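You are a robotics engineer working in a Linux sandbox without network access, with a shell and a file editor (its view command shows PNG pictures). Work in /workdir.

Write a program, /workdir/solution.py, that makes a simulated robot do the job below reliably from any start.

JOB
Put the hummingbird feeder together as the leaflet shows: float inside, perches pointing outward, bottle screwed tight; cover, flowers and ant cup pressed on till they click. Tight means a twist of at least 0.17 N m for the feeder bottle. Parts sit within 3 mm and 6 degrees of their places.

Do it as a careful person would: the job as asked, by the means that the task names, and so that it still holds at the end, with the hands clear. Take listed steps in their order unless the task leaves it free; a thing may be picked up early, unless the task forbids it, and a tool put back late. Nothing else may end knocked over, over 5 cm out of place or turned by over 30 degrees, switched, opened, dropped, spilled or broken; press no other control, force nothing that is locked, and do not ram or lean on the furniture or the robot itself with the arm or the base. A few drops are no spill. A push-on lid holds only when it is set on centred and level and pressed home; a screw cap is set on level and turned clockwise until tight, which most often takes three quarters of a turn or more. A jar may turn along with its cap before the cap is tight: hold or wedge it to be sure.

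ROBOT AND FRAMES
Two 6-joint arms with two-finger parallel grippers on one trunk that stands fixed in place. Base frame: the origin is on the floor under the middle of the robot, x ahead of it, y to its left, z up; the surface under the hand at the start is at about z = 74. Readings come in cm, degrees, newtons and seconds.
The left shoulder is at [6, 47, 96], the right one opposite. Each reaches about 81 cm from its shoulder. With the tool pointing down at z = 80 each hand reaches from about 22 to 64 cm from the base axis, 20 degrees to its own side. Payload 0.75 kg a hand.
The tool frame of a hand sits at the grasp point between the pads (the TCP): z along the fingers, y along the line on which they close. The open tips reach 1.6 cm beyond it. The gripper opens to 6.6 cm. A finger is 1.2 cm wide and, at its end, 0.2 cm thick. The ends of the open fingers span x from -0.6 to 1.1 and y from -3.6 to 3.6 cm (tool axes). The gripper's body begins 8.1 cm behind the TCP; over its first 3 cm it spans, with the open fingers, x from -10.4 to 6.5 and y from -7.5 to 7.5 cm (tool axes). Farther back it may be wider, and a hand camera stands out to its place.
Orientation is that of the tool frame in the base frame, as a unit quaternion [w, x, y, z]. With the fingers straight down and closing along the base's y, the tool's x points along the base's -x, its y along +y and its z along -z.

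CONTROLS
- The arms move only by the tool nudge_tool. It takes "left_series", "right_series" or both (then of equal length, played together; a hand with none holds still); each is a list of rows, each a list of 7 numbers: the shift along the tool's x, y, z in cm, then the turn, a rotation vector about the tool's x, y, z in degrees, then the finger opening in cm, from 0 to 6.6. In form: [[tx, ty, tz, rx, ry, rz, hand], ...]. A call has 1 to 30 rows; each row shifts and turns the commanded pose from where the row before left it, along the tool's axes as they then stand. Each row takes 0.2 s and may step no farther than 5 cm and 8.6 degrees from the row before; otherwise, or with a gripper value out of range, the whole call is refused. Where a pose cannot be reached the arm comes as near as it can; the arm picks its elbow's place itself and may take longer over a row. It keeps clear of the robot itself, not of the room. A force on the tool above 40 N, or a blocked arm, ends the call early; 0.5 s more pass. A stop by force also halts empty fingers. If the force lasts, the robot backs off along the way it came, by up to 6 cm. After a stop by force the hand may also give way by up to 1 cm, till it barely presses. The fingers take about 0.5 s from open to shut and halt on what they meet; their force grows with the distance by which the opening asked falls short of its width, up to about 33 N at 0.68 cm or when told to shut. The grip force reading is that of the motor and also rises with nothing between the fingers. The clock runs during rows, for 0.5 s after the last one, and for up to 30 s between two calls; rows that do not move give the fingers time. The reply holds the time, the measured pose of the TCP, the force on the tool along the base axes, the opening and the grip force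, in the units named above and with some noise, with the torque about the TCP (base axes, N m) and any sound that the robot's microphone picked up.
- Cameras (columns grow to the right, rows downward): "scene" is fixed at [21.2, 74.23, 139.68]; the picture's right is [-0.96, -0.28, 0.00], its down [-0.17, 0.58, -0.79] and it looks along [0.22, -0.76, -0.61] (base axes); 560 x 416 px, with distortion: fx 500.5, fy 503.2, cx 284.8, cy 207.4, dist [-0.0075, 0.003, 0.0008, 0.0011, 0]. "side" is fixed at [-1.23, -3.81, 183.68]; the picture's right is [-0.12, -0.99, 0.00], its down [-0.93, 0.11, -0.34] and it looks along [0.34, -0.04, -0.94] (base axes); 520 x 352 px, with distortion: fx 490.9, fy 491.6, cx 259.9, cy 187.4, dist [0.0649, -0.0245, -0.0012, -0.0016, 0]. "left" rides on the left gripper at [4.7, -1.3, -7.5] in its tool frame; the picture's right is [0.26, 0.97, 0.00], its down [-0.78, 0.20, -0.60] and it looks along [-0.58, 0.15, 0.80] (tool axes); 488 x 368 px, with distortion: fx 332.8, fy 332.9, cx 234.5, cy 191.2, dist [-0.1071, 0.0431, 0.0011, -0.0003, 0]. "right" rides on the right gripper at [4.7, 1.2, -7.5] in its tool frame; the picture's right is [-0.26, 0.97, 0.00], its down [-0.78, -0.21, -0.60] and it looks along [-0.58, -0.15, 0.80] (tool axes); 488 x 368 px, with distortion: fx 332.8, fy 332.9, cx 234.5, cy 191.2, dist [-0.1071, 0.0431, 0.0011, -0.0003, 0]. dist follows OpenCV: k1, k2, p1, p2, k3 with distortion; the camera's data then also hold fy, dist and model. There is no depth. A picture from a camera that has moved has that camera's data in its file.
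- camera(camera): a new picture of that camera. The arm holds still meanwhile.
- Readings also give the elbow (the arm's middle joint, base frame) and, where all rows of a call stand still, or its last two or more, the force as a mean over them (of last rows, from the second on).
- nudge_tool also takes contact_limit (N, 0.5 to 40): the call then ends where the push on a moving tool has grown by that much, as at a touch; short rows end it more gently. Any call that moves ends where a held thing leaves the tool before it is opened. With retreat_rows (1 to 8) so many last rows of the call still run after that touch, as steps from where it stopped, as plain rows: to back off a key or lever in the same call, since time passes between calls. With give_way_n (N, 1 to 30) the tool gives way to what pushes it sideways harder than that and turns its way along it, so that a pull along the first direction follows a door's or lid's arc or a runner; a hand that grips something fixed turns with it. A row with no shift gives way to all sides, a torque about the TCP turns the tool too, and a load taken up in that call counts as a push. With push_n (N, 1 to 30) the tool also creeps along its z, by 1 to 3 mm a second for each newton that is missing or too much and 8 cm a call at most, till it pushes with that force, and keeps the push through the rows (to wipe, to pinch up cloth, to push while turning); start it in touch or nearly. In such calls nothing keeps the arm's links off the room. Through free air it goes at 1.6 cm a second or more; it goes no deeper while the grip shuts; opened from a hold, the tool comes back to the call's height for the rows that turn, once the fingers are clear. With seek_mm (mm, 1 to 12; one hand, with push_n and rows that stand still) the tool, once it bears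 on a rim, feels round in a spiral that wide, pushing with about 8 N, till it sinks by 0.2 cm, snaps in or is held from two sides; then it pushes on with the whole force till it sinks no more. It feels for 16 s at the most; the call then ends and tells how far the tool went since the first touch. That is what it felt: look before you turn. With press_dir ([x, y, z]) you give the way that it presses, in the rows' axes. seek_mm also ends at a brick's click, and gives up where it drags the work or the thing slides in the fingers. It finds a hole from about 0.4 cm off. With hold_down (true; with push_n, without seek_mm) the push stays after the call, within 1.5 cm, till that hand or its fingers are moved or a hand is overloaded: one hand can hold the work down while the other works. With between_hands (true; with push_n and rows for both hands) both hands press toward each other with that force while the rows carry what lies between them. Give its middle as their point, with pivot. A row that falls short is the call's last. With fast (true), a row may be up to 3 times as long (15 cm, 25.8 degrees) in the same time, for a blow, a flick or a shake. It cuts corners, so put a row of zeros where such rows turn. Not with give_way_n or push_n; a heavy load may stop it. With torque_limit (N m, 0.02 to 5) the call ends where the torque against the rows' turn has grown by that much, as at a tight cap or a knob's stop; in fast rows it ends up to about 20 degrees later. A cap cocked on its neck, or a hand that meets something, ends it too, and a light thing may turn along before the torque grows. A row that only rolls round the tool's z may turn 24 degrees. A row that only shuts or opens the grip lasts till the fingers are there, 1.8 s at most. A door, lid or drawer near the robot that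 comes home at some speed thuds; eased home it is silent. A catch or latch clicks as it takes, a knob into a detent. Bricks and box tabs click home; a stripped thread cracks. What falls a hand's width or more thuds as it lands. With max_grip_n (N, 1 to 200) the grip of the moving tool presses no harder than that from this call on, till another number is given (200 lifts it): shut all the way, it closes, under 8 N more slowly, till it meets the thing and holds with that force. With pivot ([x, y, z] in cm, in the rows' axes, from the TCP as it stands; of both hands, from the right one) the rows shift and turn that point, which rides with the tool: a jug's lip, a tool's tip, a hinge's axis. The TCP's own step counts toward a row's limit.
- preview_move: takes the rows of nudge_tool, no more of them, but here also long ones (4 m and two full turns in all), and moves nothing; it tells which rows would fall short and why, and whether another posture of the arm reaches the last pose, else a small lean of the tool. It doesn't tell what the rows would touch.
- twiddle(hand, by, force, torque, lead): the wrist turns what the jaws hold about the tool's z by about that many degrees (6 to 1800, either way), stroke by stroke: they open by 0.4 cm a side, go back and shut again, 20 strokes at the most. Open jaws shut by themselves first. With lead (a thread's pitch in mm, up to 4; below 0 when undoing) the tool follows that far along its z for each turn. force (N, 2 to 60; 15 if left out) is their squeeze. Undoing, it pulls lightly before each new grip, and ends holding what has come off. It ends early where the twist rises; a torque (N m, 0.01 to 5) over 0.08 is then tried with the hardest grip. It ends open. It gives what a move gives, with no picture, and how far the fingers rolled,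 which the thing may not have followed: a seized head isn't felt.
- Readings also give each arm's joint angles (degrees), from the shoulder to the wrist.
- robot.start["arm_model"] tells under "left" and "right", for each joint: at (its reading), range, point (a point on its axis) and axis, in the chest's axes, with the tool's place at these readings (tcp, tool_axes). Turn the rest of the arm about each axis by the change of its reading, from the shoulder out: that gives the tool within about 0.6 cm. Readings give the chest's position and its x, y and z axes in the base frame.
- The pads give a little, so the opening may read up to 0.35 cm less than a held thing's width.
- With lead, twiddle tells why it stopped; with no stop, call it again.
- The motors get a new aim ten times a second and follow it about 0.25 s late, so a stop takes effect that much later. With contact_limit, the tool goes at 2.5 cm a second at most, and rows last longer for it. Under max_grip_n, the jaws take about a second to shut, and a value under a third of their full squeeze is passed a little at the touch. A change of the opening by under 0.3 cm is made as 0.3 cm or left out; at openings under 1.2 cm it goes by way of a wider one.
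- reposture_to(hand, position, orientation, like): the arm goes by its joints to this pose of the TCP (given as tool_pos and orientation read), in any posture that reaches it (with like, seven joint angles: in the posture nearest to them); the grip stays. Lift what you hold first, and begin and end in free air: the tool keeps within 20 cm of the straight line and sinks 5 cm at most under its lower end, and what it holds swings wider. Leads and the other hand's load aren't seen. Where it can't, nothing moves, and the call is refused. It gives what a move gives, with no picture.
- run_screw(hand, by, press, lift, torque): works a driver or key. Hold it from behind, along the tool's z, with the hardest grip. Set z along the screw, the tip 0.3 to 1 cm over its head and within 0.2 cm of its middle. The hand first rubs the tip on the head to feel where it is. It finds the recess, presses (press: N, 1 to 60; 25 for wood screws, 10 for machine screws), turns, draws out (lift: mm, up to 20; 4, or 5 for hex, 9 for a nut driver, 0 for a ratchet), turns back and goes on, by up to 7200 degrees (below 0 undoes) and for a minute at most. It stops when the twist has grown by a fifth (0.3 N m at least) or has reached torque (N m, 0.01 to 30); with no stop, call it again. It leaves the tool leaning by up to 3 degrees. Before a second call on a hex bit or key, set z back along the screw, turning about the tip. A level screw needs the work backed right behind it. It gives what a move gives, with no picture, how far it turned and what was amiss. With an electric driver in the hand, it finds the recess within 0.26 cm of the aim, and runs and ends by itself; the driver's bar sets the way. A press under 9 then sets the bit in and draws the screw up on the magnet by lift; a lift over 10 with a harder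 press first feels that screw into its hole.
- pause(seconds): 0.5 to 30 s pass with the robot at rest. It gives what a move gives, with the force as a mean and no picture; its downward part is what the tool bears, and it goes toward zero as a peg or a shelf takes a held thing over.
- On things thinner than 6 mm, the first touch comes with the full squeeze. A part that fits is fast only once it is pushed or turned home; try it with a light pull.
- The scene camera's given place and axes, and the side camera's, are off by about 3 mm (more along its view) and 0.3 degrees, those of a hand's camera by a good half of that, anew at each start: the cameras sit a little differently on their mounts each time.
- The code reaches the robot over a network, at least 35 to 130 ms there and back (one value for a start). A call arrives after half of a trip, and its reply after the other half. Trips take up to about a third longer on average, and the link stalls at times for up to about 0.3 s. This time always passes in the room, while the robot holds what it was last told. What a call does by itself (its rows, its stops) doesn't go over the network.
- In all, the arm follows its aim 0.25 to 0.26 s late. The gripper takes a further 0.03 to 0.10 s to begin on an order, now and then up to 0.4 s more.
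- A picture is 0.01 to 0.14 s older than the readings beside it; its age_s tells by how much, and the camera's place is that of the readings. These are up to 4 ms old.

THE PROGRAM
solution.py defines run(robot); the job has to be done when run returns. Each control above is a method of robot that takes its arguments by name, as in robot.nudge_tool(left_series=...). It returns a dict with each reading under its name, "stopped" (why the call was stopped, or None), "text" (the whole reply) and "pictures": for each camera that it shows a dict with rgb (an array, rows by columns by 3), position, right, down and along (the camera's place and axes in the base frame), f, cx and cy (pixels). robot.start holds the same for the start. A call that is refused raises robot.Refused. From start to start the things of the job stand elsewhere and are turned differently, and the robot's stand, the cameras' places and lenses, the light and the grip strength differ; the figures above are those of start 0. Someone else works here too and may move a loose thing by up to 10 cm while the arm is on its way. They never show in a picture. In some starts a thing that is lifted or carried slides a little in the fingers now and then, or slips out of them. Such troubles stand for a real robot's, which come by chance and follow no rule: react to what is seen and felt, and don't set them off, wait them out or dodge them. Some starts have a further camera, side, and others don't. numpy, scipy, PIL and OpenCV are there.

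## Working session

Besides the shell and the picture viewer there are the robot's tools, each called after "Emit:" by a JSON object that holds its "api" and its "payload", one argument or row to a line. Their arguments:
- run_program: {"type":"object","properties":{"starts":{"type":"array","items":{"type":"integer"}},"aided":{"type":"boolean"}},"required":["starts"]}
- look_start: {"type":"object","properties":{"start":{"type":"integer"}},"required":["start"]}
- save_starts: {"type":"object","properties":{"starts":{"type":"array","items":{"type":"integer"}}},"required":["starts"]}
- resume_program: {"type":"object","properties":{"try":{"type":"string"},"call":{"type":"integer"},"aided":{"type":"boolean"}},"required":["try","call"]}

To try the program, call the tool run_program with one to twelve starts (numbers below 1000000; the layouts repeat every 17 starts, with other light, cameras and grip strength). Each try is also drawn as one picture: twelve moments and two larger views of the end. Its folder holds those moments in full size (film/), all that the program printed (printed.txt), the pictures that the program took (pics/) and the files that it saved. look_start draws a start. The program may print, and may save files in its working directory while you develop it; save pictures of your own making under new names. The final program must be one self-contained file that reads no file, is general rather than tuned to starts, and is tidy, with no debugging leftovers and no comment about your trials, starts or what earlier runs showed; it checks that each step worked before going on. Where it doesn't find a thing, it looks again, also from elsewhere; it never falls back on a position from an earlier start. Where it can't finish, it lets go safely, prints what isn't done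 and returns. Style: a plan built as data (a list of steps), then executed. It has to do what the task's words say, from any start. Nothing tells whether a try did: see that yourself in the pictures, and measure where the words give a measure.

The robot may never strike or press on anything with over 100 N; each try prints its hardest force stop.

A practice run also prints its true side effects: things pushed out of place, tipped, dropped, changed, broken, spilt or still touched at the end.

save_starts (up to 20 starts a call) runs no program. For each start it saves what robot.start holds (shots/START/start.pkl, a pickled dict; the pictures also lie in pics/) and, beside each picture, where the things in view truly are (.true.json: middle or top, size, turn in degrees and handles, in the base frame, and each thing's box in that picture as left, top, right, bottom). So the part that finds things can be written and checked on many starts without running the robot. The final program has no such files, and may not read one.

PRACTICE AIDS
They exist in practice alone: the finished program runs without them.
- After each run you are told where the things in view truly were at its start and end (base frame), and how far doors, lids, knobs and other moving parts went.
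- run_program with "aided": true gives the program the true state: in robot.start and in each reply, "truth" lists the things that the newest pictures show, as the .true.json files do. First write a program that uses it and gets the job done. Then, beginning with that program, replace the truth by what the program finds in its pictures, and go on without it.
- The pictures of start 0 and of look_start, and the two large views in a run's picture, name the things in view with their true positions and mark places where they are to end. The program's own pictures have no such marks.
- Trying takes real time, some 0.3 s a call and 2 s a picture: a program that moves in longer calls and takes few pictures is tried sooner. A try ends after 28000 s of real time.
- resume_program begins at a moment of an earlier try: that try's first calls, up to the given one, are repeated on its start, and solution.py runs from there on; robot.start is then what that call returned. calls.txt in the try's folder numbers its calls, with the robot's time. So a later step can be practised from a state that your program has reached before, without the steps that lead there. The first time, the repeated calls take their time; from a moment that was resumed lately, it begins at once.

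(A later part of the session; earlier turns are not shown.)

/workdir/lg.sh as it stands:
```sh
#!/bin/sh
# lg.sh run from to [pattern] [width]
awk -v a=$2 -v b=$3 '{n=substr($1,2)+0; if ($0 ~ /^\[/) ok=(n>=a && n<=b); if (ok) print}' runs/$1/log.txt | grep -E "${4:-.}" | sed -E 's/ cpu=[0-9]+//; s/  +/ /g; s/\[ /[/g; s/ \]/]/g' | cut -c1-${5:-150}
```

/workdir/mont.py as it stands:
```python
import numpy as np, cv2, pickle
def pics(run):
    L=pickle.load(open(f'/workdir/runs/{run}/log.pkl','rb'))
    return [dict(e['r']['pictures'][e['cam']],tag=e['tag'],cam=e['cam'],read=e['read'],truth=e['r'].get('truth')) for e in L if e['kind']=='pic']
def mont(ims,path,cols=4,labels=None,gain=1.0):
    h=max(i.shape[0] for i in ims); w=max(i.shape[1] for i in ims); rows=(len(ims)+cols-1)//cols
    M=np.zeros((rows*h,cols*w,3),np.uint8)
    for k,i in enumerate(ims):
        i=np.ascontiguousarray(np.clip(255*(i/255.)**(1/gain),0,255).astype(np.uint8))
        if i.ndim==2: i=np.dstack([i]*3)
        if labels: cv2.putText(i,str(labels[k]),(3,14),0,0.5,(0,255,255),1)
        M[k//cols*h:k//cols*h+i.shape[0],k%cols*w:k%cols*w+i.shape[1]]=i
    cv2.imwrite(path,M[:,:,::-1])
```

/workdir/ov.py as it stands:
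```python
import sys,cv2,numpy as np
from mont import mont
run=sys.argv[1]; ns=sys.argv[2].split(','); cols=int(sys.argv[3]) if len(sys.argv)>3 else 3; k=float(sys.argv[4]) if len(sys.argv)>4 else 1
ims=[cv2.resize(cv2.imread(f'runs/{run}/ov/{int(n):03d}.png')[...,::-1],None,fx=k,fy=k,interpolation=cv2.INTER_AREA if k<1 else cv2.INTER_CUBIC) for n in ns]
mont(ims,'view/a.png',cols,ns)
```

Emit:
{"api": "run_program", "payload": {
  "starts": [1,4,5,7,10,11,14,15,16],
  "aided": true
}}

```text
start 1: the program ran to its end; ended at 306 s after 202 calls; force stops 0; side effects: none; picture: runs/020_start1/film.png
truly, at the start (base frame, cm): feeder base middle [44.1, 11.1, 75.3], turned -143.0 degrees; feeder float middle [28.2, 27.6, 74.9], turned 3.0 degrees; feeder perch middle [39.3, -3.4, 74.5], turned 109.0 degrees; feeder perch middle [31.0, -28.9, 74.5], turned -120.0 degrees; feeder perch middle [37.9, -27.2, 74.5], turned 90.0 degrees; feeder perch middle [26.7, -7.1, 74.5], turned 126.0 degrees; feeder cover middle [35.6, 40.7, 75.5], turned 52.0 degrees; feeder flower middle [49.1, 27.0, 75.2], turned 31.0 degrees; feeder flower middle [59.2, 45.8, 75.2], turned -112.0 degrees; feeder flower middle [38.0, 27.4, 75.2], turned 26.0 degrees; feeder flower middle [41.2, 53.0, 75.2], turned -92.0 degrees; feeder bottle middle [54.2, -16.3, 76.6], turned 53.0 degrees; ant cup middle [41.9, -13.6, 75.9], turned -2.0 degrees; perch block middle [33.5, -13.0, 74.9], turned -90.0 degrees; flower block middle [48.5, 39.0, 74.8], turned -90.0 degrees; bottle block middle [47.5, -6.0, 74.9], turned -90.0 degrees
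truly, at the end (base frame, cm): feeder base middle [44.1, 11.1, 75.3], turned -143.0 degrees; feeder float middle [35.8, 15.5, 74.9], turned -103.0 degrees; feeder perch middle [39.3, -3.4, 74.5], turned 109.0 degrees; feeder perch middle [31.0, -28.9, 74.5], turned -120.0 degrees; feeder perch middle [37.9, -27.2, 74.5], turned 90.0 degrees; feeder perch middle [26.7, -7.1, 74.5], turned 126.0 degrees; feeder cover middle [35.6, 40.7, 75.5], turned 52.0 degrees; feeder flower middle [49.1, 27.0, 75.2], turned 31.0 degrees; feeder flower middle [59.2, 45.8, 75.2], turned -112.0 degrees; feeder flower middle [38.0, 27.4, 75.2], turned 26.0 degrees; feeder flower middle [41.2, 53.0, 75.2], turned -92.0 degrees; feeder bottle middle [54.2, -16.3, 76.6], turned 53.0 degrees; ant cup middle [41.9, -13.6, 75.9], turned -2.0 degrees; bottle block middle [47.5, -6.0, 74.9], turned -90.0 degrees; flower block middle [48.5, 39.0, 74.8], turned -90.0 degrees; perch block middle [33.5, -13.0, 74.9], turned -90.0 degrees
CRASH set the float on its pin           ^^^^^^^^^^^^^^^^^^^^^^^^^^^^
RuntimeError: enough

start 4: the program ran to its end; ended at 770 s after 574 calls; force stops 0; side effects: none; picture: runs/020_start4/film.png
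truly, at the start (base frame, cm): feeder base middle [43.7, -3.5, 75.3], turned 88.0 degrees; feeder float middle [49.0, 10.8, 74.9], turned -24.0 degrees; feeder perch middle [27.0, 6.6, 74.5], turned -105.0 degrees; feeder perch middle [40.4, -45.3, 74.5], turned 2.0 degrees; feeder perch middle [28.8, -11.8, 74.5], turned 159.0 degrees; feeder perch middle [24.8, -20.8, 74.5], turned 104.0 degrees; feeder cover middle [33.2, 29.7, 75.5], turned -89.0 degrees; feeder flower middle [35.9, 19.2, 75.2], turned 115.0 degrees; feeder flower middle [48.3, 43.5, 75.2], turned 45.0 degrees; feeder flower middle [54.2, 28.2, 75.2], turned -95.0 degrees; feeder flower middle [53.8, 18.9, 75.2], turned -3.0 degrees; feeder bottle middle [43.6, -19.0, 80.3], turned -65.0 degrees; ant cup middle [41.2, -33.1, 75.9], turned 3.0 degrees; perch block middle [33.5, -28.0, 74.9], turned -90.0 degrees; bottle block middle [43.6, -19.0, 74.9], turned -65.0 degrees; flower block middle [48.5, 24.0, 74.8], turned -90.0 degrees
truly, at the end (base frame, cm): feeder base middle [35.9, -2.0, 75.3], turned 121.0 degrees; feeder float middle [35.9, -2.0, 75.3], turned -5.0 degrees; feeder perch middle [43.6, 2.6, 75.8], turned 30.0 degrees; feeder perch middle [31.3, 5.6, 75.8], turned 122.0 degrees; feeder perch middle [40.5, -9.7, 75.8], turned -59.0 degrees; feeder perch middle [28.2, -6.6, 75.8], turned -149.0 degrees; feeder cover middle [35.9, -2.0, 77.5], turned 30.0 degrees; feeder flower middle [33.8, 1.6, 77.5], turned -59.0 degrees; feeder flower middle [38.1, -5.7, 77.5], turned 103.0 degrees; feeder flower middle [39.7, 0.2, 77.5], turned 13.0 degrees; feeder flower middle [32.2, -4.2, 77.5], turned -132.0 degrees; feeder bottle middle [35.9, -2.0, 83.5], turned -134.0 degrees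; ant cup middle [35.9, -2.0, 90.8], turned 31.0 degrees; perch block middle [33.5, -28.0, 74.9], turned -90.0 degrees
done

start 5: the program ran to its end; ended at 1508 s after 1166 calls; force stops 0; side effects: none; picture: runs/020_start5/film.png
truly, at the start (base frame, cm): feeder base middle [52.9, 8.3, 75.3], turned -172.0 degrees; feeder float middle [41.6, 22.5, 74.9], turned -140.0 degrees; feeder perch middle [64.0, -17.1, 74.5], turned 114.0 degrees; feeder perch middle [57.1, -21.2, 74.5], turned 124.0 degrees; feeder perch middle [38.3, 0.5, 74.5], turned 70.0 degrees; feeder perch middle [47.6, -35.5, 74.5], turned -55.0 degrees; feeder cover middle [44.6, 41.2, 75.5], turned 76.0 degrees; feeder flower middle [35.1, 12.9, 75.2], turned 157.0 degrees; feeder flower middle [59.1, 22.1, 75.2], turned -22.0 degrees; feeder flower middle [63.9, 41.1, 75.2], turned 82.0 degrees; feeder flower middle [49.4, 25.3, 75.2], turned 13.0 degrees; feeder bottle middle [58.4, -9.1, 80.3], turned -84.0 degrees; ant cup middle [57.8, -34.9, 75.9], turned -175.0 degrees; perch block middle [43.5, -18.0, 74.9], turned -90.0 degrees; bottle block middle [58.4, -9.1, 74.9], turned -84.0 degrees; flower block middle [58.5, 34.0, 74.8], turned -90.0 degrees
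truly, at the end (base frame, cm): feeder base middle [40.5, -47.8, 75.3], turned 85.0 degrees; feeder float middle [40.5, -47.7, 75.3], turned 80.0 degrees; feeder perch middle [49.5, -48.7, 75.8], turned -5.0 degrees; feeder perch middle [39.7, -56.7, 75.8], turned -95.0 degrees; feeder perch middle [41.4, -38.9, 75.8], turned 85.0 degrees; feeder perch middle [31.7, -46.9, 75.8], turned 174.0 degrees; feeder cover middle [40.5, -47.8, 77.5], turned -96.0 degrees; feeder flower middle [41.0, -43.5, 77.5], turned 121.0 degrees; feeder flower middle [44.8, -48.2, 77.5], turned 140.0 degrees; feeder flower middle [36.2, -47.3, 77.5], turned 138.0 degrees; feeder flower middle [40.2, -52.1, 77.5], turned -42.0 degrees; feeder bottle middle [40.5, -47.8, 83.5], turned 56.0 degrees; ant cup middle [40.5, -47.8, 90.8], turned -117.0 degrees; perch block middle [43.5, -18.0, 74.9], turned -90.0 degrees; flower block middle [58.5, 34.0, 74.8], turned -90.0 degrees
CRASH check the perches           ^^^^^^^^^^^^^^^^^^^^^^^^^^^^
RuntimeError: enough

start 7: the program ran to its end; ended at 834 s after 636 calls; force stops 0; side effects: hum perch on the floor; picture: runs/020_start7/film.png
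truly, at the start (base frame, cm): feeder base middle [46.5, 9.0, 75.3], turned -90.0 degrees; feeder float middle [44.8, 22.1, 74.9], turned 121.0 degrees; feeder perch middle [58.8, 2.5, 74.5], turned 80.0 degrees; feeder perch middle [30.5, 7.1, 74.5], turned 154.0 degrees; feeder perch middle [40.9, -34.8, 74.5], turned 0.0 degrees; feeder perch middle [31.4, -10.5, 74.5], turned 81.0 degrees; feeder cover middle [38.6, 41.4, 75.5], turned -123.0 degrees; feeder flower middle [62.3, 41.3, 75.2], turned 26.0 degrees; feeder flower middle [31.6, 24.5, 75.2], turned -2.0 degrees; feeder flower middle [55.0, 22.3, 75.2], turned -41.0 degrees; feeder flower middle [58.8, 29.8, 75.2], turned -77.0 degrees; feeder bottle middle [70.4, -25.6, 76.6], turned -1.0 degrees; ant cup middle [50.5, -22.3, 75.9], turned 107.0 degrees; perch block middle [38.5, -18.0, 74.9], turned -90.0 degrees; bottle block middle [52.5, -11.0, 74.9], turned -90.0 degrees; flower block middle [53.5, 34.0, 74.8], turned -90.0 degrees
truly, at the end (base frame, cm): feeder base middle [56.4, -43.2, 75.3], turned -149.0 degrees; feeder float middle [56.4, -43.2, 75.3], turned -53.0 degrees; feeder perch middle [43.9, 1.4, 0.5], turned -84.0 degrees; feeder perch middle [48.8, -47.9, 75.8], turned -148.0 degrees; feeder perch middle [51.7, -35.6, 75.8], turned 123.0 degrees; feeder perch middle [64.0, -38.6, 75.8], turned 31.0 degrees; feeder cover middle [56.4, -43.2, 77.5], turned 122.0 degrees; feeder flower middle [60.1, -40.9, 77.6], turned 36.0 degrees; feeder flower middle [58.7, -46.9, 77.5], turned -21.0 degrees; feeder flower middle [54.0, -39.5, 77.5], turned 159.0 degrees; feeder flower middle [52.7, -45.5, 77.5], turned -112.0 degrees; feeder bottle middle [70.4, -25.6, 76.6], turned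 -1.0 degrees; ant cup middle [50.5, -22.3, 75.9], turned 107.0 degrees; flower block middle [53.5, 34.0, 74.8], turned -90.0 degrees
CRASH set perch 4 in, pointing outward           ^^^^^^^^^^^^^^^^^^^^^^^^^^^^
RuntimeError: enough

start 10: the program ran to its end; ended at 825 s after 650 calls; force stops 0; side effects: none; picture: runs/020_start10/film.png
truly, at the start (base frame, cm): feeder base middle [44.2, -4.1, 75.3], turned -91.0 degrees; feeder float middle [52.8, 8.8, 74.9], turned 21.0 degrees; feeder perch middle [30.0, 0.2, 74.5], turned 140.0 degrees; feeder perch middle [53.0, -34.7, 74.5], turned 176.0 degrees; feeder perch middle [60.9, -28.0, 74.5], turned 8.0 degrees; feeder perch middle [46.1, -37.1, 74.5], turned -135.0 degrees; feeder cover middle [39.6, 32.8, 75.5], turned 80.0 degrees; feeder flower middle [58.8, 23.8, 75.2], turned 168.0 degrees; feeder flower middle [58.1, 0.2, 75.2], turned -172.0 degrees; feeder flower middle [64.5, 24.3, 75.2], turned 159.0 degrees; feeder flower middle [58.2, -10.1, 75.2], turned -51.0 degrees; feeder bottle middle [47.5, -48.3, 76.6], turned -141.0 degrees; ant cup middle [70.5, -27.6, 75.9], turned 24.0 degrees; perch block middle [38.5, -28.0, 74.9], turned -90.0 degrees; bottle block middle [52.5, -21.0, 74.9], turned -90.0 degrees; flower block middle [53.5, 24.0, 74.8], turned -90.0 degrees
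truly, at the end (base frame, cm): feeder base middle [41.0, -6.7, 75.3], turned -93.0 degrees; feeder float middle [41.0, -6.7, 75.3], turned -16.0 degrees; feeder perch middle [41.5, 2.2, 75.8], turned 87.0 degrees; feeder perch middle [32.0, -6.2, 75.8], turned 177.0 degrees; feeder perch middle [40.4, -15.6, 75.8], turned -94.0 degrees; feeder perch middle [49.9, -7.2, 75.8], turned -3.0 degrees; feeder cover middle [41.0, -6.7, 77.5], turned -2.0 degrees; feeder flower middle [41.1, -2.3, 77.5], turned 106.0 degrees; feeder flower middle [45.2, -6.8, 77.5], turned -145.0 degrees; feeder flower middle [36.6, -6.5, 77.5], turned 160.0 degrees; feeder flower middle [40.9, -11.0, 77.5], turned -20.0 degrees; feeder bottle middle [41.0, -6.7, 83.5], turned 136.0 degrees; ant cup middle [41.0, -6.7, 90.8], turned 79.0 degrees; perch block middle [38.5, -28.0, 74.9], turned -90.0 degrees
done

start 11: the program ran to its end; ended at 956 s after 697 calls; force stops 0; side effects: none; picture: runs/020_start11/film.png
truly, at the start (base frame, cm): feeder base middle [39.2, 1.9, 75.3], turned -136.0 degrees; feeder float middle [36.4, 26.9, 74.9], turned -102.0 degrees; feeder perch middle [38.1, -23.6, 75.3], turned 166.0 degrees; feeder perch middle [60.3, -17.8, 74.5], turned 157.0 degrees; feeder perch middle [36.0, -40.1, 74.5], turned -83.0 degrees; feeder perch middle [53.8, -27.1, 74.5], turned -89.0 degrees; feeder cover middle [32.6, 43.5, 75.5], turned -149.0 degrees; feeder flower middle [26.3, 23.4, 75.2], turned 151.0 degrees; feeder flower middle [57.3, 41.4, 75.2], turned -146.0 degrees; feeder flower middle [24.1, 3.4, 75.2], turned 174.0 degrees; feeder flower middle [37.9, 18.8, 75.2], turned -107.0 degrees; feeder bottle middle [46.1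, -15.5, 80.3], turned -90.0 degrees; ant cup middle [45.6, -27.5, 75.9], turned 105.0 degrees; perch block middle [33.8, -22.8, 74.9], turned -100.0 degrees; bottle block middle [46.1, -15.5, 74.9], turned -90.0 degrees; flower block middle [48.5, 29.0, 74.8], turned -90.0 degrees
truly, at the end (base frame, cm): feeder base middle [34.4, -1.5, 75.3], turned 125.0 degrees; feeder float middle [34.4, -1.5, 75.3], turned -22.0 degrees; feeder perch middle [29.3, 5.8, 75.8], turned 125.0 degrees; feeder perch middle [41.7, 3.6, 75.8], turned 35.0 degrees; feeder perch middle [39.4, -8.9, 75.8], turned -56.0 degrees; feeder perch middle [27.0, -6.6, 75.8], turned -145.0 degrees; feeder cover middle [34.4, -1.5, 77.5], turned 125.0 degrees; feeder flower middle [37.9, 1.1, 77.5], turned 71.0 degrees; feeder flower middle [36.9, -5.0, 77.5], turned 35.0 degrees; feeder flower middle [30.9, -3.9, 77.5], turned 53.0 degrees; feeder flower middle [31.9, 1.9, 77.5], turned -74.0 degrees; feeder bottle middle [34.4, -1.5, 83.5], turned 123.0 degrees; ant cup middle [34.4, -1.5, 90.8], turned -172.0 degrees; flower block middle [48.5, 29.0, 74.8], turned -90.0 degrees; perch block middle [33.7, -22.9, 74.9], turned -101.0 degrees
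done

start 14: the program ran to its end; ended at 760 s after 573 calls; force stops 0; side effects: none; picture: runs/020_start14/film.png
truly, at the start (base frame, cm): feeder base middle [38.1, 4.7, 75.3], turned 4.0 degrees; feeder float middle [38.4, 20.0, 74.9], turned 52.0 degrees; feeder perch middle [51.8, -22.3, 74.5], turned 165.0 degrees; feeder perch middle [30.8, -38.3, 74.5], turned -131.0 degrees; feeder perch middle [51.0, -30.1, 74.5], turned -54.0 degrees; feeder perch middle [43.7, -23.4, 74.5], turned -105.0 degrees; feeder cover middle [29.1, 33.4, 75.5], turned 53.0 degrees; feeder flower middle [30.2, 46.7, 75.2], turned 158.0 degrees; feeder flower middle [24.1, 9.3, 75.2], turned 73.0 degrees; feeder flower middle [44.9, 19.3, 75.2], turned 53.0 degrees; feeder flower middle [55.8, 46.3, 75.2], turned 178.0 degrees; feeder bottle middle [41.1, -11.0, 80.3], turned -83.0 degrees; ant cup middle [36.5, -23.9, 75.9], turned -102.0 degrees; perch block middle [28.5, -18.0, 74.9], turned -90.0 degrees; flower block middle [43.5, 34.0, 74.8], turned -90.0 degrees; bottle block middle [41.1, -11.0, 74.9], turned -83.0 degrees
truly, at the end (base frame, cm): feeder base middle [33.5, 1.5, 75.3], turned -9.0 degrees; feeder float middle [33.5, 1.4, 75.3], turned 108.0 degrees; feeder perch middle [24.7, 2.9, 75.8], turned 171.0 degrees; feeder perch middle [34.9, 10.3, 75.8], turned 81.0 degrees; feeder perch middle [42.3, 0.0, 75.8], turned -9.0 degrees; feeder perch middle [32.0, -7.3, 75.8], turned -100.0 degrees; feeder cover middle [33.5, 1.5, 77.5], turned 80.0 degrees; feeder flower middle [37.8, 0.8, 77.5], turned -9.0 degrees; feeder flower middle [32.7, -2.8, 77.5], turned -136.0 degrees; feeder flower middle [29.3, 2.3, 77.5],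 turned 62.0 degrees; feeder flower middle [34.3, 5.7, 77.5], turned -64.0 degrees; feeder bottle middle [33.5, 1.5, 83.5], turned -149.0 degrees; ant cup middle [33.5, 1.5, 90.8], turned 38.0 degrees; flower block middle [43.5, 34.0, 74.8], turned -90.0 degrees
done

start 15: the program ran to its end; ended at 1172 s after 887 calls; force stops 0; side effects: none; picture: runs/020_start15/film.png
truly, at the start (base frame, cm): feeder base middle [40.0, 9.9, 75.3], turned -92.0 degrees; feeder float middle [55.0, 37.5, 74.9], turned 56.0 degrees; feeder perch middle [25.6, 10.2, 74.5], turned -161.0 degrees; feeder perch middle [23.3, -38.2, 74.5], turned -147.0 degrees; feeder perch middle [28.3, -30.5, 74.5], turned 90.0 degrees; feeder perch middle [21.7, -26.1, 74.5], turned -3.0 degrees; feeder cover middle [32.9, 48.1, 75.5], turned -95.0 degrees; feeder flower middle [49.3, 43.9, 75.2], turned -26.0 degrees; feeder flower middle [33.5, 36.7, 75.2], turned 129.0 degrees; feeder flower middle [48.7, 30.7, 75.2], turned 123.0 degrees; feeder flower middle [29.0, 32.4, 75.2], turned 91.0 degrees; feeder bottle middle [25.9, 22.7, 76.6], turned -98.0 degrees; ant cup middle [52.6, -19.4, 75.9], turned 58.0 degrees; flower block middle [43.5, 34.0, 74.8], turned -90.0 degrees; feeder leaflet middle [61.9, 9.0, 87.3], turned -90.0 degrees; perch block middle [28.5, -18.0, 74.9], turned -90.0 degrees
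truly, at the end (base frame, cm): feeder base middle [36.4, 2.2, 75.3], turned -83.0 degrees; feeder float middle [36.3, 2.2, 75.3], turned -133.0 degrees; feeder perch middle [35.3, 11.1, 75.8], turned 97.0 degrees; feeder perch middle [45.2, 3.3, 75.8], turned 7.0 degrees; feeder perch middle [27.5, 1.1, 75.8], turned -173.0 degrees; feeder perch middle [37.4, -6.6, 75.8], turned -83.0 degrees; feeder cover middle [36.4, 2.2, 77.5], turned -83.0 degrees; feeder flower middle [36.9, -2.1, 77.5], turned -84.0 degrees; feeder flower middle [40.7, 2.7, 77.5], turned -11.0 degrees; feeder flower middle [32.1, 1.6, 77.5], turned -102.0 degrees; feeder flower middle [35.9, 6.5, 77.5], turned 25.0 degrees; feeder bottle middle [36.4, 2.2, 83.5], turned -54.0 degrees; ant cup middle [36.4, 2.2, 90.8], turned -175.0 degrees; flower block middle [43.5, 34.0, 74.8], turned -90.0 degrees
done

start 16: the program ran to its end; ended at 786 s after 578 calls; force stops 0; side effects: none; picture: runs/020_start16/film.png
truly, at the start (base frame, cm): feeder base middle [29.7, 13.5, 75.3], turned 13.0 degrees; feeder float middle [21.9, 28.3, 74.9], turned 21.0 degrees; feeder perch middle [34.2, -2.6, 75.1], turned 177.0 degrees; feeder perch middle [52.1, -23.1, 74.5], turned 10.0 degrees; feeder perch middle [21.7, -7.2, 74.5], turned -25.0 degrees; feeder perch middle [56.6, -12.1, 74.5], turned -144.0 degrees; feeder cover middle [28.5, 42.0, 75.5], turned -90.0 degrees; feeder flower middle [30.3, 52.0, 75.2], turned 146.0 degrees; feeder flower middle [33.4, 32.6, 75.2], turned -161.0 degrees; feeder flower middle [35.4, 27.6, 75.2], turned -12.0 degrees; feeder flower middle [44.5, 27.4, 75.2], turned 68.0 degrees; feeder bottle middle [27.8, -32.8, 76.6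], turned 59.0 degrees; ant cup middle [40.6, -16.4, 75.9], turned -3.0 degrees; perch block middle [28.5, -13.0, 74.9], turned -90.0 degrees; bottle block middle [42.5, -6.0, 74.9], turned -90.0 degrees; flower block middle [43.5, 39.0, 74.8], turned -90.0 degrees
truly, at the end (base frame, cm): feeder base middle [48.2, -37.0, 75.3], turned -125.0 degrees; feeder float middle [48.1, -37.0, 75.3], turned -73.0 degrees; feeder perch middle [55.4, -42.1, 75.8], turned -35.0 degrees; feeder perch middle [43.0, -44.2, 75.8], turned -125.0 degrees; feeder perch middle [40.9, -31.8, 75.8], turned 145.0 degrees; feeder perch middle [53.3, -29.7, 75.8], turned 54.0 degrees; feeder cover middle [48.2, -37.0, 77.5], turned 144.0 degrees; feeder flower middle [51.6, -39.4, 77.5], turned 90.0 degrees; feeder flower middle [45.6, -40.4, 77.5], turned 91.0 degrees; feeder flower middle [50.6, -33.4, 77.5], turned 163.0 degrees; feeder flower middle [44.7, -34.5, 77.5], turned -71.0 degrees; feeder bottle middle [48.2, -37.0, 83.5], turned -61.0 degrees; ant cup middle [48.2, -37.0, 90.8], turned -140.0 degrees; flower block middle [43.5, 39.0, 74.8], turned -90.0 degrees
done
```

```bash
cd /workdir; for s in 1 4 5 7 10 11 14 15 16; do echo "== s$s"; ./lg.sh 020_start$s 0 9999 "PRINT|send" 190 | grep -v torque_limit; done
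```

```text
== s1
[159 t=254] PRINT the flower is not where it was
[169 t=268] send left 19 {} gap 0.0 F [-3.1, 3.3, -0.5] T [-0.05, -0.08, 0.01] {'stopped': 'stopped in row 13 (left hand): the held thing left the tool; the commanded pose is now the measure
[169 t=268] PRINT the left arm was stopped: stopped in row 13 (left hand): the held thing left the tool; the commanded pose is now the measured one
[191 t=295] PRINT the fingers missed the float
[202 t=306] PRINT the fingers missed the float
== s4
== s5
[148 t=236] send right 30 {} gap 3.78 F [0.5, 1.7, -1.5] T [-0.05, -0.01, -0.05] {'stopped': 'stopped in row 6 (right hand): the arm was blocked; the commanded pose is now the measured one'}
[148 t=236] PRINT the right arm was stopped: stopped in row 6 (right hand): the arm was blocked; the commanded pose is now the measured one
[167 t=264] send right 28 {} gap 3.78 F [-3.2, -3.2, -2.1] T [0.01, -0.09, 0.0] {'stopped': 'stopped in row 8 (right hand): the arm was blocked; the commanded pose is now the measured one'}
[167 t=264] PRINT the right arm was stopped: stopped in row 8 (right hand): the arm was blocked; the commanded pose is now the measured one
[343 t=458] PRINT the flower does not go home
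[547 t=706] PRINT the flower does not go home
[676 t=850] PRINT the flower does not go home
[1166 t=1508] send right 15 {} gap 5.95 F [1.5, -1.0, 1.1] T [0.01, 0.02, 0.01] {'right hand out of reach, approached as far as the arm can': "row 10 (row 10: the arm would meet the robot's 
[1166 t=1508] PRINT the right arm was stopped: out of reach
== s7
[327 t=435] send right 1 {} gap 5.0 F [3.0, -0.7, 8.2] T [0.04, -0.08, -0.02] {'heard': 'pop'}
[402 t=516] PRINT the right arm has no free way
[529 t=697] PRINT the perch is not where it was
[530 t=698] send left 1 {} gap 6.56 F [1.5, -1.8, -0.9] T [-0.06, 0.05, -0.02] {'heard': 'thud, thud'}
[564 t=743] PRINT no perch is to be seen
[600 t=788] PRINT no perch is to be seen
[636 t=834] PRINT no perch is to be seen
== s10
== s11
[79 t=139] PRINT the fingers missed the float
[454 t=613] PRINT the fingers missed the perch
== s14
== s15
[497 t=624] PRINT the perch does not go home
== s16
```

```bash
cd /workdir && ./lg.sh 020_start1 78 202 "." 210 | grep -vE "STEP|found" | head -70
```

```text
[144 t=226] locate flower False [0. 0. 0. -0. 0. -0.] score -0.03 share 0.00 pts 0 ERR [1.3 1.6 -0.5] tilt 68/0
[144 t=226] locate flower False [0. 0. 0. -0. 0. -0.] score -0.03 share 0.00 pts 0 ERR [1.3 1.6 -0.5] tilt 68/0
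[146 t=229] locate flower False [0. 0. 0. -0. 0. -0.] score -0.03 share 0.00 pts 0 ERR [1.3 1.6 -0.5] tilt 68/0
[146 t=229] locate flower False [0. 0. 0. -0. 0. -0.] score -0.03 share 0.00 pts 0 ERR [1.3 1.6 -0.5] tilt 68/0
[148 t=232] locate flower False [0. 0. 0. -0. 0. -0.] score -0.03 share 0.00 pts 0 ERR [1.3 1.6 -0.5] tilt 68/0
[148 t=232] locate flower False [0. 0. 0. -0. 0. -0.] score -0.03 share 0.00 pts 0 ERR [1.3 1.6 -0.5] tilt 68/0
[150 t=236] locate flower False [0. 0. 0. -0. 0. -0.] score -0.03 share 0.00 pts 0 ERR [1.3 1.6 -0.5] tilt 68/0
[150 t=236] locate flower False [0. 0. 0. -0. 0. -0.] score -0.03 share 0.00 pts 0 ERR [1.3 1.6 -0.5] tilt 68/0
[152 t=237] locate flower False [0. 0. 0. -0. 0. -0.] score -0.03 share 0.00 pts 0 ERR [1.3 1.6 -0.5] tilt 68/0
[152 t=237] locate flower False [0. 0. 0. -0. 0. -0.] score -0.03 share 0.00 pts 0 ERR [1.3 1.6 -0.5] tilt 68/0
[154 t=241] locate flower False [0. 0. 0. -0. 0. -0.] score -0.03 share 0.00 pts 0 ERR [1.3 1.6 -0.5] tilt 68/0
[154 t=241] locate flower False [0. 0. 0. -0. 0. -0.] score -0.03 share 0.00 pts 0 ERR [1.3 1.6 -0.5] tilt 68/0
[157 t=250] locate flower False [0. 0. 0. -0. 0. -0.] score -0.03 share 0.00 pts 0 ERR [1.3 1.6 -0.5] tilt 68/0
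[157 t=250] locate flower False [0. 0. 0. -0. 0. -0.] score -0.03 share 0.00 pts 0 ERR [1.3 1.6 -0.5] tilt 68/0
[159 t=254] locate flower False [0. 0. 0. -0. 0. -0.] score -0.03 share 0.00 pts 0 ERR [1.3 1.6 -0.5] tilt 68/0
[159 t=254] locate flower False [0. 0. 0. -0. 0. -0.] score -0.03 share 0.00 pts 0 ERR [1.3 1.6 -0.5] tilt 68/0
[159 t=254] PRINT the flower is not where it was
[159 t=254] MOVE next_move 0.6 float left w 1.45 tilts 7 7 from [28.31 27.61 74.9] up [0. -0. 1.] to [44.38 11.2 74.4] 
[161 t=259] locate float True [0.01 0.08 0.03 0.39 0.05 -0.2] score 0.96 share 0.95 pts 148 ERR [0.1 0.1 0.] tilt 0/0
[164 t=261] locate float True [-0. 0.01 -0.01 0.2 0.06 0.18] score 0.87 share 0.92 pts 280 ERR [0.1 0.1 0.] tilt 1/0
[166 t=263] grip left 1.48 [0.8 -0.5 5.4] 32.8
[168 t=265] measure_held float 0.86/105 [0.06 0.04 0.06 -0.02 0.05 0.16] ERR [0.1 0.1 0.1] tilt 0/0
[169 t=268] send left 19 {} gap 0.0 F [-3.1, 3.3, -0.5] T [-0.05, -0.08, 0.01] {'stopped': 'stopped in row 13 (left hand): the held thing left the tool; the commanded pose is now the measured one'}
[169 t=268] PRINT the left arm was stopped: stopped in row 13 (left hand): the held thing left the tool; the commanded pose is now the measured one
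[170 t=269] grip left 0.0 [-0.1 -1.7 0.4] 26.0
[172 t=270] locate float True [-3.86 2.88 -0.34 6.33 8.33 0.15] score 0.83 share 0.70 pts 33 ERR [0.4 0.2 0.] tilt 0/180
[172 t=270] MOVE next_move 0.3 float left w 1.45 tilts 0 0 from [36.21 15.66 74.91] up [0. 0. 1.] to [44.38 11.2 74.4] 
[174 t=275] locate float False [0. 0. 0. -0. 0. -0.] score 0.55 share 0.23 pts 32 ERR [0.4 0.2 0.] tilt 0/180
[176 t=276] locate float True [-0.1 -0.34 0.14 -0.67 -0.38 -0.07] score 0.58 share 0.29 pts 40 ERR [0.3 -0.2 0.1] tilt 1/180
[176 t=276] MOVE next_move 0.1 float left w 1.45 tilts 1 0 from [36.11 15.32 75.05] up [-0.01 -0.01 1.] to [44.38 11.2 74.4] 
[178 t=280] locate float True [0.02 0.12 0.28 -0.47 -1.39 -0.12] score 0.60 share 0.30 pts 45 ERR [0.3 -0.1 0.4] tilt 2/180
[181 t=282] locate float True [-0.07 0.12 0.86 -0.64 -1.07 0.11] score 0.84 share 0.71 pts 221 ERR [0.2 0.1 1.3] tilt 3/180
[181 t=282] MOVE next_move 0.1 float left w 1.45 tilts 3 0 from [36.02 15.58 76.18] up [-0. -0.06 1.] to [44.38 11.2 74.4] 
[183 t=288] locate float True [-0.02 -0.08 0.12 1.62 0.73 0.02] score 0.88 share 0.81 pts 125 ERR [0.2 -0. 1.4] tilt 2/180
[186 t=290] locate float True [0. -0.01 0.03 0.42 1.25 -0.] score 0.88 share 0.82 pts 259 ERR [0.2 -0. 1.4] tilt 1/180
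[189 t=293] grip left 0.0 [-1. 0.7 -0.4] 25.9
[191 t=295] PRINT the fingers missed the float
[193 t=296] locate float True [0.05 -0.11 0.02 -0.45 0.3 0.15] score 0.89 share 0.83 pts 124 ERR [0.3 -0.1 1.5] tilt 1/180
[193 t=296] MOVE next_move 0.1 float left w 1.45 tilts 1 0 from [36.09 15.36 76.36] up [0. -0.01 1.] to [44.38 11.2 74.4] 
[195 t=299] locate float True [-0.02 0.17 -0.05 0.19 -0.48 -0.23] score 0.87 share 0.80 pts 111 ERR [0.3 0. 1.4] tilt 1/180
[198 t=301] locate float True [-0.01 -0.08 0.01 0.05 -0.1 -0.06] score 0.77 share 0.61 pts 185 ERR [0.2 -0. 1.4] tilt 1/180
[200 t=303] grip left 0.0 [0.3 -0.6 1.4] 25.9
[202 t=306] PRINT the fingers missed the float
[202 t=306] Traceback (most recent call last):
 File "/workdir/exp.py", line 96, in full
 if not carry_out(P,S,step): P.note('FAILED'); print('FAILED',step.name); carry_out(P,S,PLAN[-1]); return
 ~~~~~~~~~^^^^^^^^^^
 File "/workdir/feeder.py", line 1939, in carry_out
 return any(succeeds(robot, assembler.recover) and succeeds(robot, step.action, assembler, *step.arguments)
 for _ in range(ATTEMPTS))
 File "/workdir/feeder.py", line 1939, in <genexpr>
 return any(succeeds(robot, assembler.recover) and succeeds(robot, step.action, assembler, *step.arguments)
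 ~~~~~~~~^^^^^^^^^^^^^^^^^^^^^^^^^^^^^^^^^^^^^^^^^^^^^^^^
 File "/workdir/exp.py", line 90, in succeeds
 if count.count(i)>3 or P.clock>1500: raise RuntimeError('enough')
 ^^^^^^^^^^^^^^^^^^^^^^^^^^^^
RuntimeError: enough
```

```bash
cd /workdir && ./lg.sh 020_start7 300 535 "STEP|MOVE|PRINT|SINK|FAIL|locate|measure|sits|send|grip" 200 | cut -c1-200 | grep -vE "locate feeder True" | sed -n '1,200p' | awk 'length>0' | tail -75
```

```text
[344 t=459] measure_held perch 0.66/25 [-0.03 -0.04 -0.02 0.1 0.12 -0.84] ERR [-0.3 0.1 0.1] tilt 0/0
[344 t=459] locate feeder False [0. 0. -0.15 0.09 0.08 -0.] score 0.69 share 0.46 pts 44 ERR [-0.3 0.1 0.] tilt 0/0
[365 t=478] SINK 1.66 snapped 0 0:0.19,0.02,1.67/2 0:0.19,0.02,1.67/5 1:0.20,0.02,1.66/7 1:0.26,0.04,1.64/5 1:0.28,0.06,1.65/4 1:0.30,0.05,1.66/8 1:0.30,0.04,1.66/5 1:0.31,0.04,1.64/13 1:0.31,0.05,1.6
[368 t=480] measure_held perch 1.00/40 [-0.01 -0.02 0.04 0.07 -0.16 0.07] ERR [-0.3 0.1 0.1] tilt 1/0
[371 t=482] measure_held perch 0.77/30 [0.01 0.03 -0.01 0.29 0.03 -0.7] ERR [-0.3 0.1 0.2] tilt 0/1
[371 t=482] locate feeder False [0. 0. -0.08 0.02 -0.01 0.] score 0.70 share 0.49 pts 48 ERR [-0.2 0.1 0.] tilt 0/0
[385 t=495] SINK 0.17 snapped 0 0:-0.04,0.11,1.88/1 0:-0.00,0.11,1.64/1 0:0.05,0.08,1.59/5 1:0.04,0.04,1.31/0 1:0.09,0.04,1.04/2 1:-0.17,0.02,0.37/2 1:-0.04,-0.01,0.21/6 1:0.02,0.02,0.17/10 0:0.01,0.0
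[388 t=498] locate feeder False [0. 0. 0. -0. 0. -0.] score 0.91 share 0.87 pts 48 ERR [-0.2 0.1 0.] tilt 0/0
[390 t=501] sits perch True [0. 0. 0. -0. 0. 0.] share 0.78 pts 66 ERR [-0.2 0.1 0.2] tilt 0/0
[390 t=501] STEP 10 set perch 2 in, pointing outward
[390 t=501] MOVE next_move 1.9 perch right w 1.3 tilts 28 10 from [31.1 -10.39 74.56] up [-0.61 -0. 0.79] to [62.44 -39.24 76.8] 
[392 t=505] locate perch True [0.03 -0.05 -0.03 0.19 -0.18 -0.02] score 0.92 share 0.90 pts 134 ERR [-0.3 0. 0.] tilt 38/38
[395 t=507] locate perch True [-0.01 -0.01 -0.03 -0.04 -0.02 -0.04] score 0.92 share 0.91 pts 277 ERR [-0.3 0. 0.] tilt 38/38
[398 t=510] grip right 1.28 [-0.8 -0.6 0.4] 33.3
[400 t=512] measure_held perch 0.94/33 [0.03 -0. 0.02 -0.28 -0.08 0.05] ERR [-0.4 0.1 -0.1] tilt 37/37
[402 t=516] measure_held perch 0.91/31 [0.06 0.01 0.04 0.17 0.34 -0.82] ERR [-0.3 0.2 0.1] tilt 1/3
[402 t=516] PRINT the right arm has no free way
[403 t=518] grip right 1.28 [1.6 0.8 -1.6] 33.1
[406 t=525] measure_held perch 1.00/34 [0.02 -0.04 0.02 -0.31 0.25 -0.03] ERR [-0.3 0.1 0.1] tilt 10/10
[411 t=530] locate perch True [-0.73 0.48 -0.04 -0.08 -0.15 0.57] score 0.90 share 0.88 pts 114 ERR [-0.3 0.1 0.] tilt 38/38
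[413 t=534] locate perch True [0.08 0.01 0.17 0.02 0.12 -0.34] score 0.87 share 0.81 pts 219 ERR [-0.2 0.1 0.2] tilt 38/38
[413 t=534] MOVE next_move 2.0 perch right w 1.3 tilts 18 20 from [42.36 -37.3 74.69] up [-0.61 0. 0.79] to [62.46 -39.21 76.69] 
[415 t=541] locate perch True [0.01 0.03 -0. -1.02 0.06 -0.73] score 0.94 share 0.96 pts 154 ERR [-0.2 0.1 0.2] tilt 38/38
[418 t=543] locate perch True [0.01 -0.01 0.02 -0.92 -0.21 -0.42] score 0.93 share 0.93 pts 318 ERR [-0.2 0.1 0.2] tilt 39/38
[420 t=545] grip right 1.29 [-1.8 -0.7 1.7] 32.7
[422 t=546] measure_held perch 0.95/165 [0.08 -0.06 0.06 0.26 0.22 -0.32] ERR [-0.3 0.1 0.1] tilt 38/38
[424 t=552] measure_held perch 0.95/164 [0.03 0.02 0.02 0.22 -0.23 -0.1] ERR [-0.3 0.2 0.3] tilt 2/2
[427 t=554] measure_held perch 0.94/162 [-0. -0.01 -0.03 -0. -0.12 0.02] ERR [-0.3 0.1 0.2] tilt 0/1
[427 t=554] locate feeder False [0. 0. -0.15 -0. 0.01 -0.] score 0.99 share 1.00 pts 13 ERR [-0.2 0.2 0.] tilt 0/0
[445 t=571] SINK 0.22 snapped 0 0:0.09,-0.04,1.97/0 0:-0.09,-0.11,1.75/0 0:0.07,-0.01,1.74/1 1:0.10,-0.04,1.71/3 1:0.27,-0.03,1.71/5 1:0.28,-0.03,1.64/10 1:-0.29,-0.02,1.17/1 1:-0.11,-0.08,0.91/1 1:-0
[448 t=574] sits perch True [0. 0. 0. -0. -0. -0.] share 0.97 pts 115 ERR [-0.3 0.1 0.2] tilt 0/0
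[448 t=574] STEP 11 set perch 3 in, pointing outward
[448 t=574] MOVE next_move 5.9 perch left w 1.3 tilts 2 2 from [30.11 7.17 74.56] up [-0.61 -0. 0.79] to [33.59 6.55 76.03] RELAY
[451 t=588] locate perch True [-0.03 0.07 -0.13 0.42 0.09 -0.15] score 0.89 share 0.89 pts 139 ERR [-0.4 0.1 -0.1] tilt 38/38
[454 t=590] locate perch True [-0. -0. -0.04 0.46 -0.08 0.22] score 0.93 share 0.94 pts 306 ERR [-0.4 0.2 -0.1] tilt 37/38
[456 t=592] grip left 1.28 [-0.2 -0.5 1.] 32.5
[458 t=593] measure_held perch 0.99/175 [-0.04 0.01 0.02 -0.24 0.26 0.64] ERR [-0.3 0.1 -0.1] tilt 37/38
[460 t=596] measure_held perch 0.99/175 [0.03 0.01 0.01 0.08 -0.22 -0.09] ERR [-0.4 0.1 -0.1] tilt 38/38
[465 t=600] locate perch True [-0.08 0.13 -0.08 0.47 0.37 0.64] score 0.91 share 0.93 pts 112 ERR [-0.4 0.1 0.] tilt 38/38
[467 t=603] locate perch True [-0.01 0.01 0.06 0.17 0.31 -0.04] score 0.89 share 0.89 pts 246 ERR [-0.4 0.1 0.1] tilt 38/38
[467 t=603] MOVE next_move 1.8 perch right w 1.3 tilts 23 15 from [32.91 6.36 74.55] up [-0.61 -0.02 0.79] to [49.61 -46.92 76.8] 
[470 t=616] locate perch True [0.06 0.02 -0.02 -0.41 0.13 -0.17] score 0.94 share 0.96 pts 144 ERR [-0.3 0.1 0.] tilt 37/38
[473 t=618] locate perch True [0.02 0.02 -0.02 -0.44 -0.93 -0.57] score 0.94 share 0.95 pts 308 ERR [-0.3 0.1 0.] tilt 38/38
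[477 t=622] grip right 1.28 [-0.6 0.2 0.3] 33.3
[479 t=624] measure_held perch 0.98/168 [-0.06 -0.02 0.07 -0.64 0.75 -0.23] ERR [-0.4 0.1 0.] tilt 36/37
[481 t=629] measure_held perch 0.91/159 [-0.03 0.01 0. -0.44 0.46 -0.03] ERR [-0.4 0.2 0.2] tilt 4/5
[484 t=632] measure_held perch 0.95/166 [-0. -0.02 -0.02 -0.34 0.38 0.03] ERR [-0.3 0.1 0.2] tilt 1/1
[484 t=632] locate feeder False [0. 0. -0.22 -0.06 0.01 -0.] score 0.96 share 0.95 pts 21 ERR [-0.3 0.1 0.] tilt 0/0
[495 t=642] SINK 0.17 snapped 0 0:0.08,-0.01,1.82/0 0:0.02,-0.02,1.57/1 0:-0.04,-0.05,1.24/0 0:0.05,-0.04,1.02/2 0:0.05,-0.01,0.59/1 0:0.04,-0.02,0.28/1 0:0.05,-0.02,0.20/5 0:0.06,-0.02,0.18/8 3:0.07,
[498 t=645] sits perch True [0. 0. 0. -0. 0. 0.] share 0.98 pts 118 ERR [-0.4 0.1 0.3] tilt 0/0
[498 t=645] STEP 12 set perch 4 in, pointing outward
[498 t=645] MOVE next_move 13.6 perch left w 0.4 tilts 35 30 from [58.42 2.75 74.56] up [-0.61 -0. 0.79] to [33.01 7.48 76.32] RELAY
[501 t=655] locate perch True [0.07 -0.09 -0.1 0.64 -0.51 -0.55] score 0.87 share 0.87 pts 132 ERR [-0.3 0.2 -0.] tilt 37/38
[504 t=657] locate perch True [-0.03 -0.02 -0.04 0.1 -0.16 0.09] score 0.82 share 0.75 pts 228 ERR [-0.3 0.1 -0.1] tilt 37/38
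[506 t=659] grip left 0.29 [-3.2 3.3 1.1] 32.9
[508 t=661] measure_held perch 0.99/99 [-0.07 -0.05 0.03 -0.29 0.26 0.13] ERR [-0.3 0.1 -0.] tilt 37/38
[510 t=667] measure_held perch 1.00/100 [0.04 0.03 -0.02 -0.06 -0.12 0.] ERR [-0.4 0.1 -0.1] tilt 10/10
[515 t=672] locate perch False [0. 0. 0. -0. 0. 0.] score 0.36 share 0.23 pts 20 ERR [-3. -0.2 -8.9] tilt 38/24
[515 t=672] locate perch False [0. 0. 0. -0. 0. 0.] score 0.36 share 0.23 pts 20 ERR [-3. -0.2 -8.9] tilt 38/24
[517 t=675] locate perch False [0. 0. 0. -0. 0. 0.] score 0.34 share 0.16 pts 11 ERR [4.3 -9.5 -21.6] tilt 38/18
[517 t=675] locate perch False [0. 0. 0. -0. 0. 0.] score 0.34 share 0.16 pts 11 ERR [4.3 -9.5 -21.6] tilt 38/18
[519 t=680] locate perch False [0. 0. 0. -0. 0. 0.] score 0.00 share 0.00 pts 0 ERR [1.1 -7.2 -23.3] tilt 38/47
[519 t=680] locate perch False [0. 0. 0. -0. 0. 0.] score 0.00 share 0.00 pts 0 ERR [1.1 -7.2 -23.3] tilt 38/47
[521 t=683] locate perch False [0. 0. 0. -0. 0. 0.] score 0.36 share 0.24 pts 17 ERR [4.4 2.6 -23.9] tilt 38/41
[521 t=683] locate perch False [0. 0. 0. -0. 0. 0.] score 0.36 share 0.24 pts 17 ERR [4.4 2.6 -23.9] tilt 38/41
[523 t=687] locate perch False [0. 0. 0. -0. 0. 0.] score 0.17 share 0.03 pts 2 ERR [-9.5 -8.8 -22.2] tilt 38/35
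[523 t=687] locate perch False [0. 0. 0. -0. 0. 0.] score 0.17 share 0.03 pts 2 ERR [-9.5 -8.8 -22.2] tilt 38/35
[525 t=688] locate perch False [0. 0. 0. -0. 0. 0.] score 0.12 share 0.08 pts 6 ERR [-4.3 -4.2 -24.2] tilt 38/24
[525 t=688] locate perch False [0. 0. 0. -0. 0. 0.] score 0.12 share 0.08 pts 6 ERR [-4.3 -4.2 -24.2] tilt 38/24
[527 t=695] locate perch False [0. 0. 0. -0. 0. 0.] score 0.00 share 0.00 pts 0 ERR [7. 8.2 -21.4] tilt 38/14
[527 t=695] locate perch False [0. 0. 0. -0. 0. 0.] score 0.00 share 0.00 pts 0 ERR [7. 8.2 -21.4] tilt 38/14
[529 t=697] locate perch False [0. 0. 0. -0. 0. 0.] score 0.13 share 0.02 pts 2 ERR [8. -2.7 -19.4] tilt 38/12
[529 t=697] locate perch False [0. 0. 0. -0. 0. 0.] score 0.13 share 0.02 pts 2 ERR [8. -2.7 -19.4] tilt 38/12
[529 t=697] PRINT the perch is not where it was
[530 t=698] send left 1 {} gap 6.56 F [1.5, -1.8, -0.9] T [-0.06, 0.05, -0.02] {'heard': 'thud, thud'}
```

```bash
cd /workdir && ./lg.sh 020_start7 296 345 "." 220; python ov.py 020_start7 317,320,324,330,510,515 3
```

```text
[306 t=398] SINK -0.14 snapped 1 0:0.28,-0.05,1.05/1 0:0.22,-0.06,0.84/1 0:0.27,-0.12,0.75/1 0:0.21,-0.14,0.51/1 0:0.17,-0.11,0.37/1 0:0.22,-0.17,0.35/0 1:0.23,-0.18,0.26/1 1:0.20,-0.18,0.01/2 1:0.20,-0.17,-0.01/6 5:0.22
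[308 t=401] STEP 8 stand the feeder where the other parts reach it
[308 t=401] MOVE better_site -10.0 feeder right w 3.9 tilts 22 23 from [42.32 7.31 76.52] up [0. 0. 1.] to [56.2 -43.6 74.] 
[311 t=416] locate feeder True [0.24 -0.18 0.03 0.08 -0.14 -0.04] score 0.89 share 0.88 pts 312 ERR [-0.3 0.1 0.] tilt 0/0
[314 t=419] locate feeder True [-0. 0. 0.01 0.17 -0.07 0.05] score 0.89 share 0.82 pts 525 ERR [-0.3 0.1 0.1] tilt 0/0
[321 t=425] grip right 3.9 [-0.8 -1.9 7.8] 33.2
[323 t=426] measure_held feeder 0.39/147 [0.11 0.19 0.09 1.24 -0.61 -0.54] ERR [-0.4 -0.1 0.1] tilt 1/1
[325 t=433] measure_held feeder 0.50/198 [-0.09 0.09 -0.09 0.76 0.27 0.68] ERR [-0.3 0. 0.3] tilt 1/1
[327 t=435] send right 1 {} gap 5.0 F [3.0, -0.7, 8.2] T [0.04, -0.08, -0.02] {'heard': 'pop'}
[330 t=439] locate feeder True [-0.15 0.36 0.27 -0.06 -0.02 1.45] score 0.93 share 0.91 pts 325 ERR [-0.2 0.1 0.3] tilt 0/0
[330 t=439] STEP 9 set perch 1 in, pointing outward
[330 t=439] MOVE next_move 2.0 perch right w 1.3 tilts 28 10 from [40.68 -34.55 74.56] up [-0.61 -0. 0.79] to [52.14 -36.84 76.83] 
[332 t=445] locate perch True [-0.11 -0.08 0.02 -0.19 -0.39 0.15] score 0.93 share 0.93 pts 128 ERR [-0.3 0.2 0.1] tilt 37/38
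[335 t=447] locate perch True [0.02 -0. 0.02 0.1 0.14 -0.14] score 0.93 share 0.92 pts 270 ERR [-0.3 0.2 0.1] tilt 38/38
[337 t=449] grip right 1.28 [1.2 -1.4 2.9] 32.9
[339 t=451] measure_held perch 1.00/39 [-0.06 0.2 0.03 0.6 0.16 -0.35] ERR [-0.3 0.1 0.1] tilt 38/38
[341 t=456] measure_held perch 0.95/38 [0.02 0.05 0.02 0.21 -0.39 -0.17] ERR [-0.3 0.2 0.1] tilt 6/6
[341 t=456] locate feeder True [-0.02 0.08 -0.12 -0.03 -0.06 0.09] score 0.93 share 0.93 pts 114 ERR [-0.3 0.1 0.2] tilt 0/0
[344 t=459] measure_held perch 0.66/25 [-0.03 -0.04 -0.02 0.1 0.12 -0.84] ERR [-0.3 0.1 0.1] tilt 0/0
[344 t=459] locate feeder False [0. 0. -0.15 0.09 0.08 -0.] score 0.69 share 0.46 pts 44 ERR [-0.3 0.1 0.] tilt 0/0[ WARN:0@0.009] global loadsave.cpp:275 findDecoder imread_('runs/020_start7/ov/317.png'): can't open/read file: check file path/integrity
Traceback (most recent call last):
  File "/workdir/ov.py", line 4, in <module>
    ims=[cv2.resize(cv2.imread(f'runs/{run}/ov/{int(n):03d}.png')[...,::-1],None,fx=k,fy=k,interpolation=cv2.INTER_AREA if k<1 else cv2.INTER_CUBIC) for n in ns]
                    ~~~~~~~~~~~~~~~~~~~~~~~~~~~~~~~~~~~~~~~~~~~~~^^^^^^^^^^
TypeError: 'NoneType' object is not subscriptable
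```

View /workdir/view/a.png

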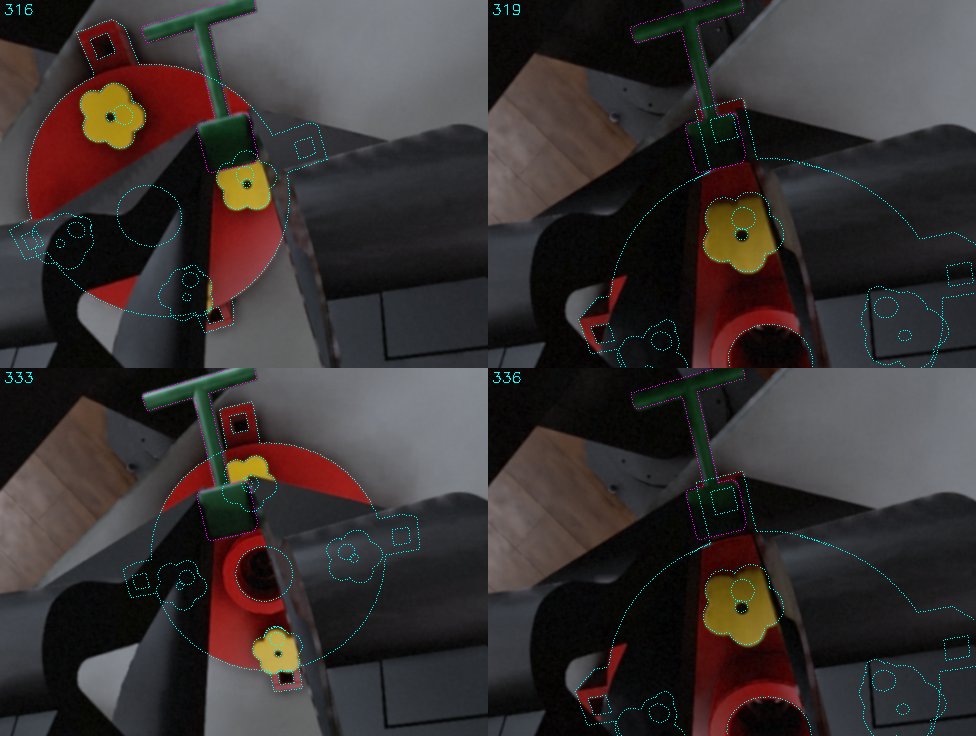

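```bash
cd /workdir && python ov.py 020_start7 314,323,325,330,510,515 3
```

```text
(no output)
```

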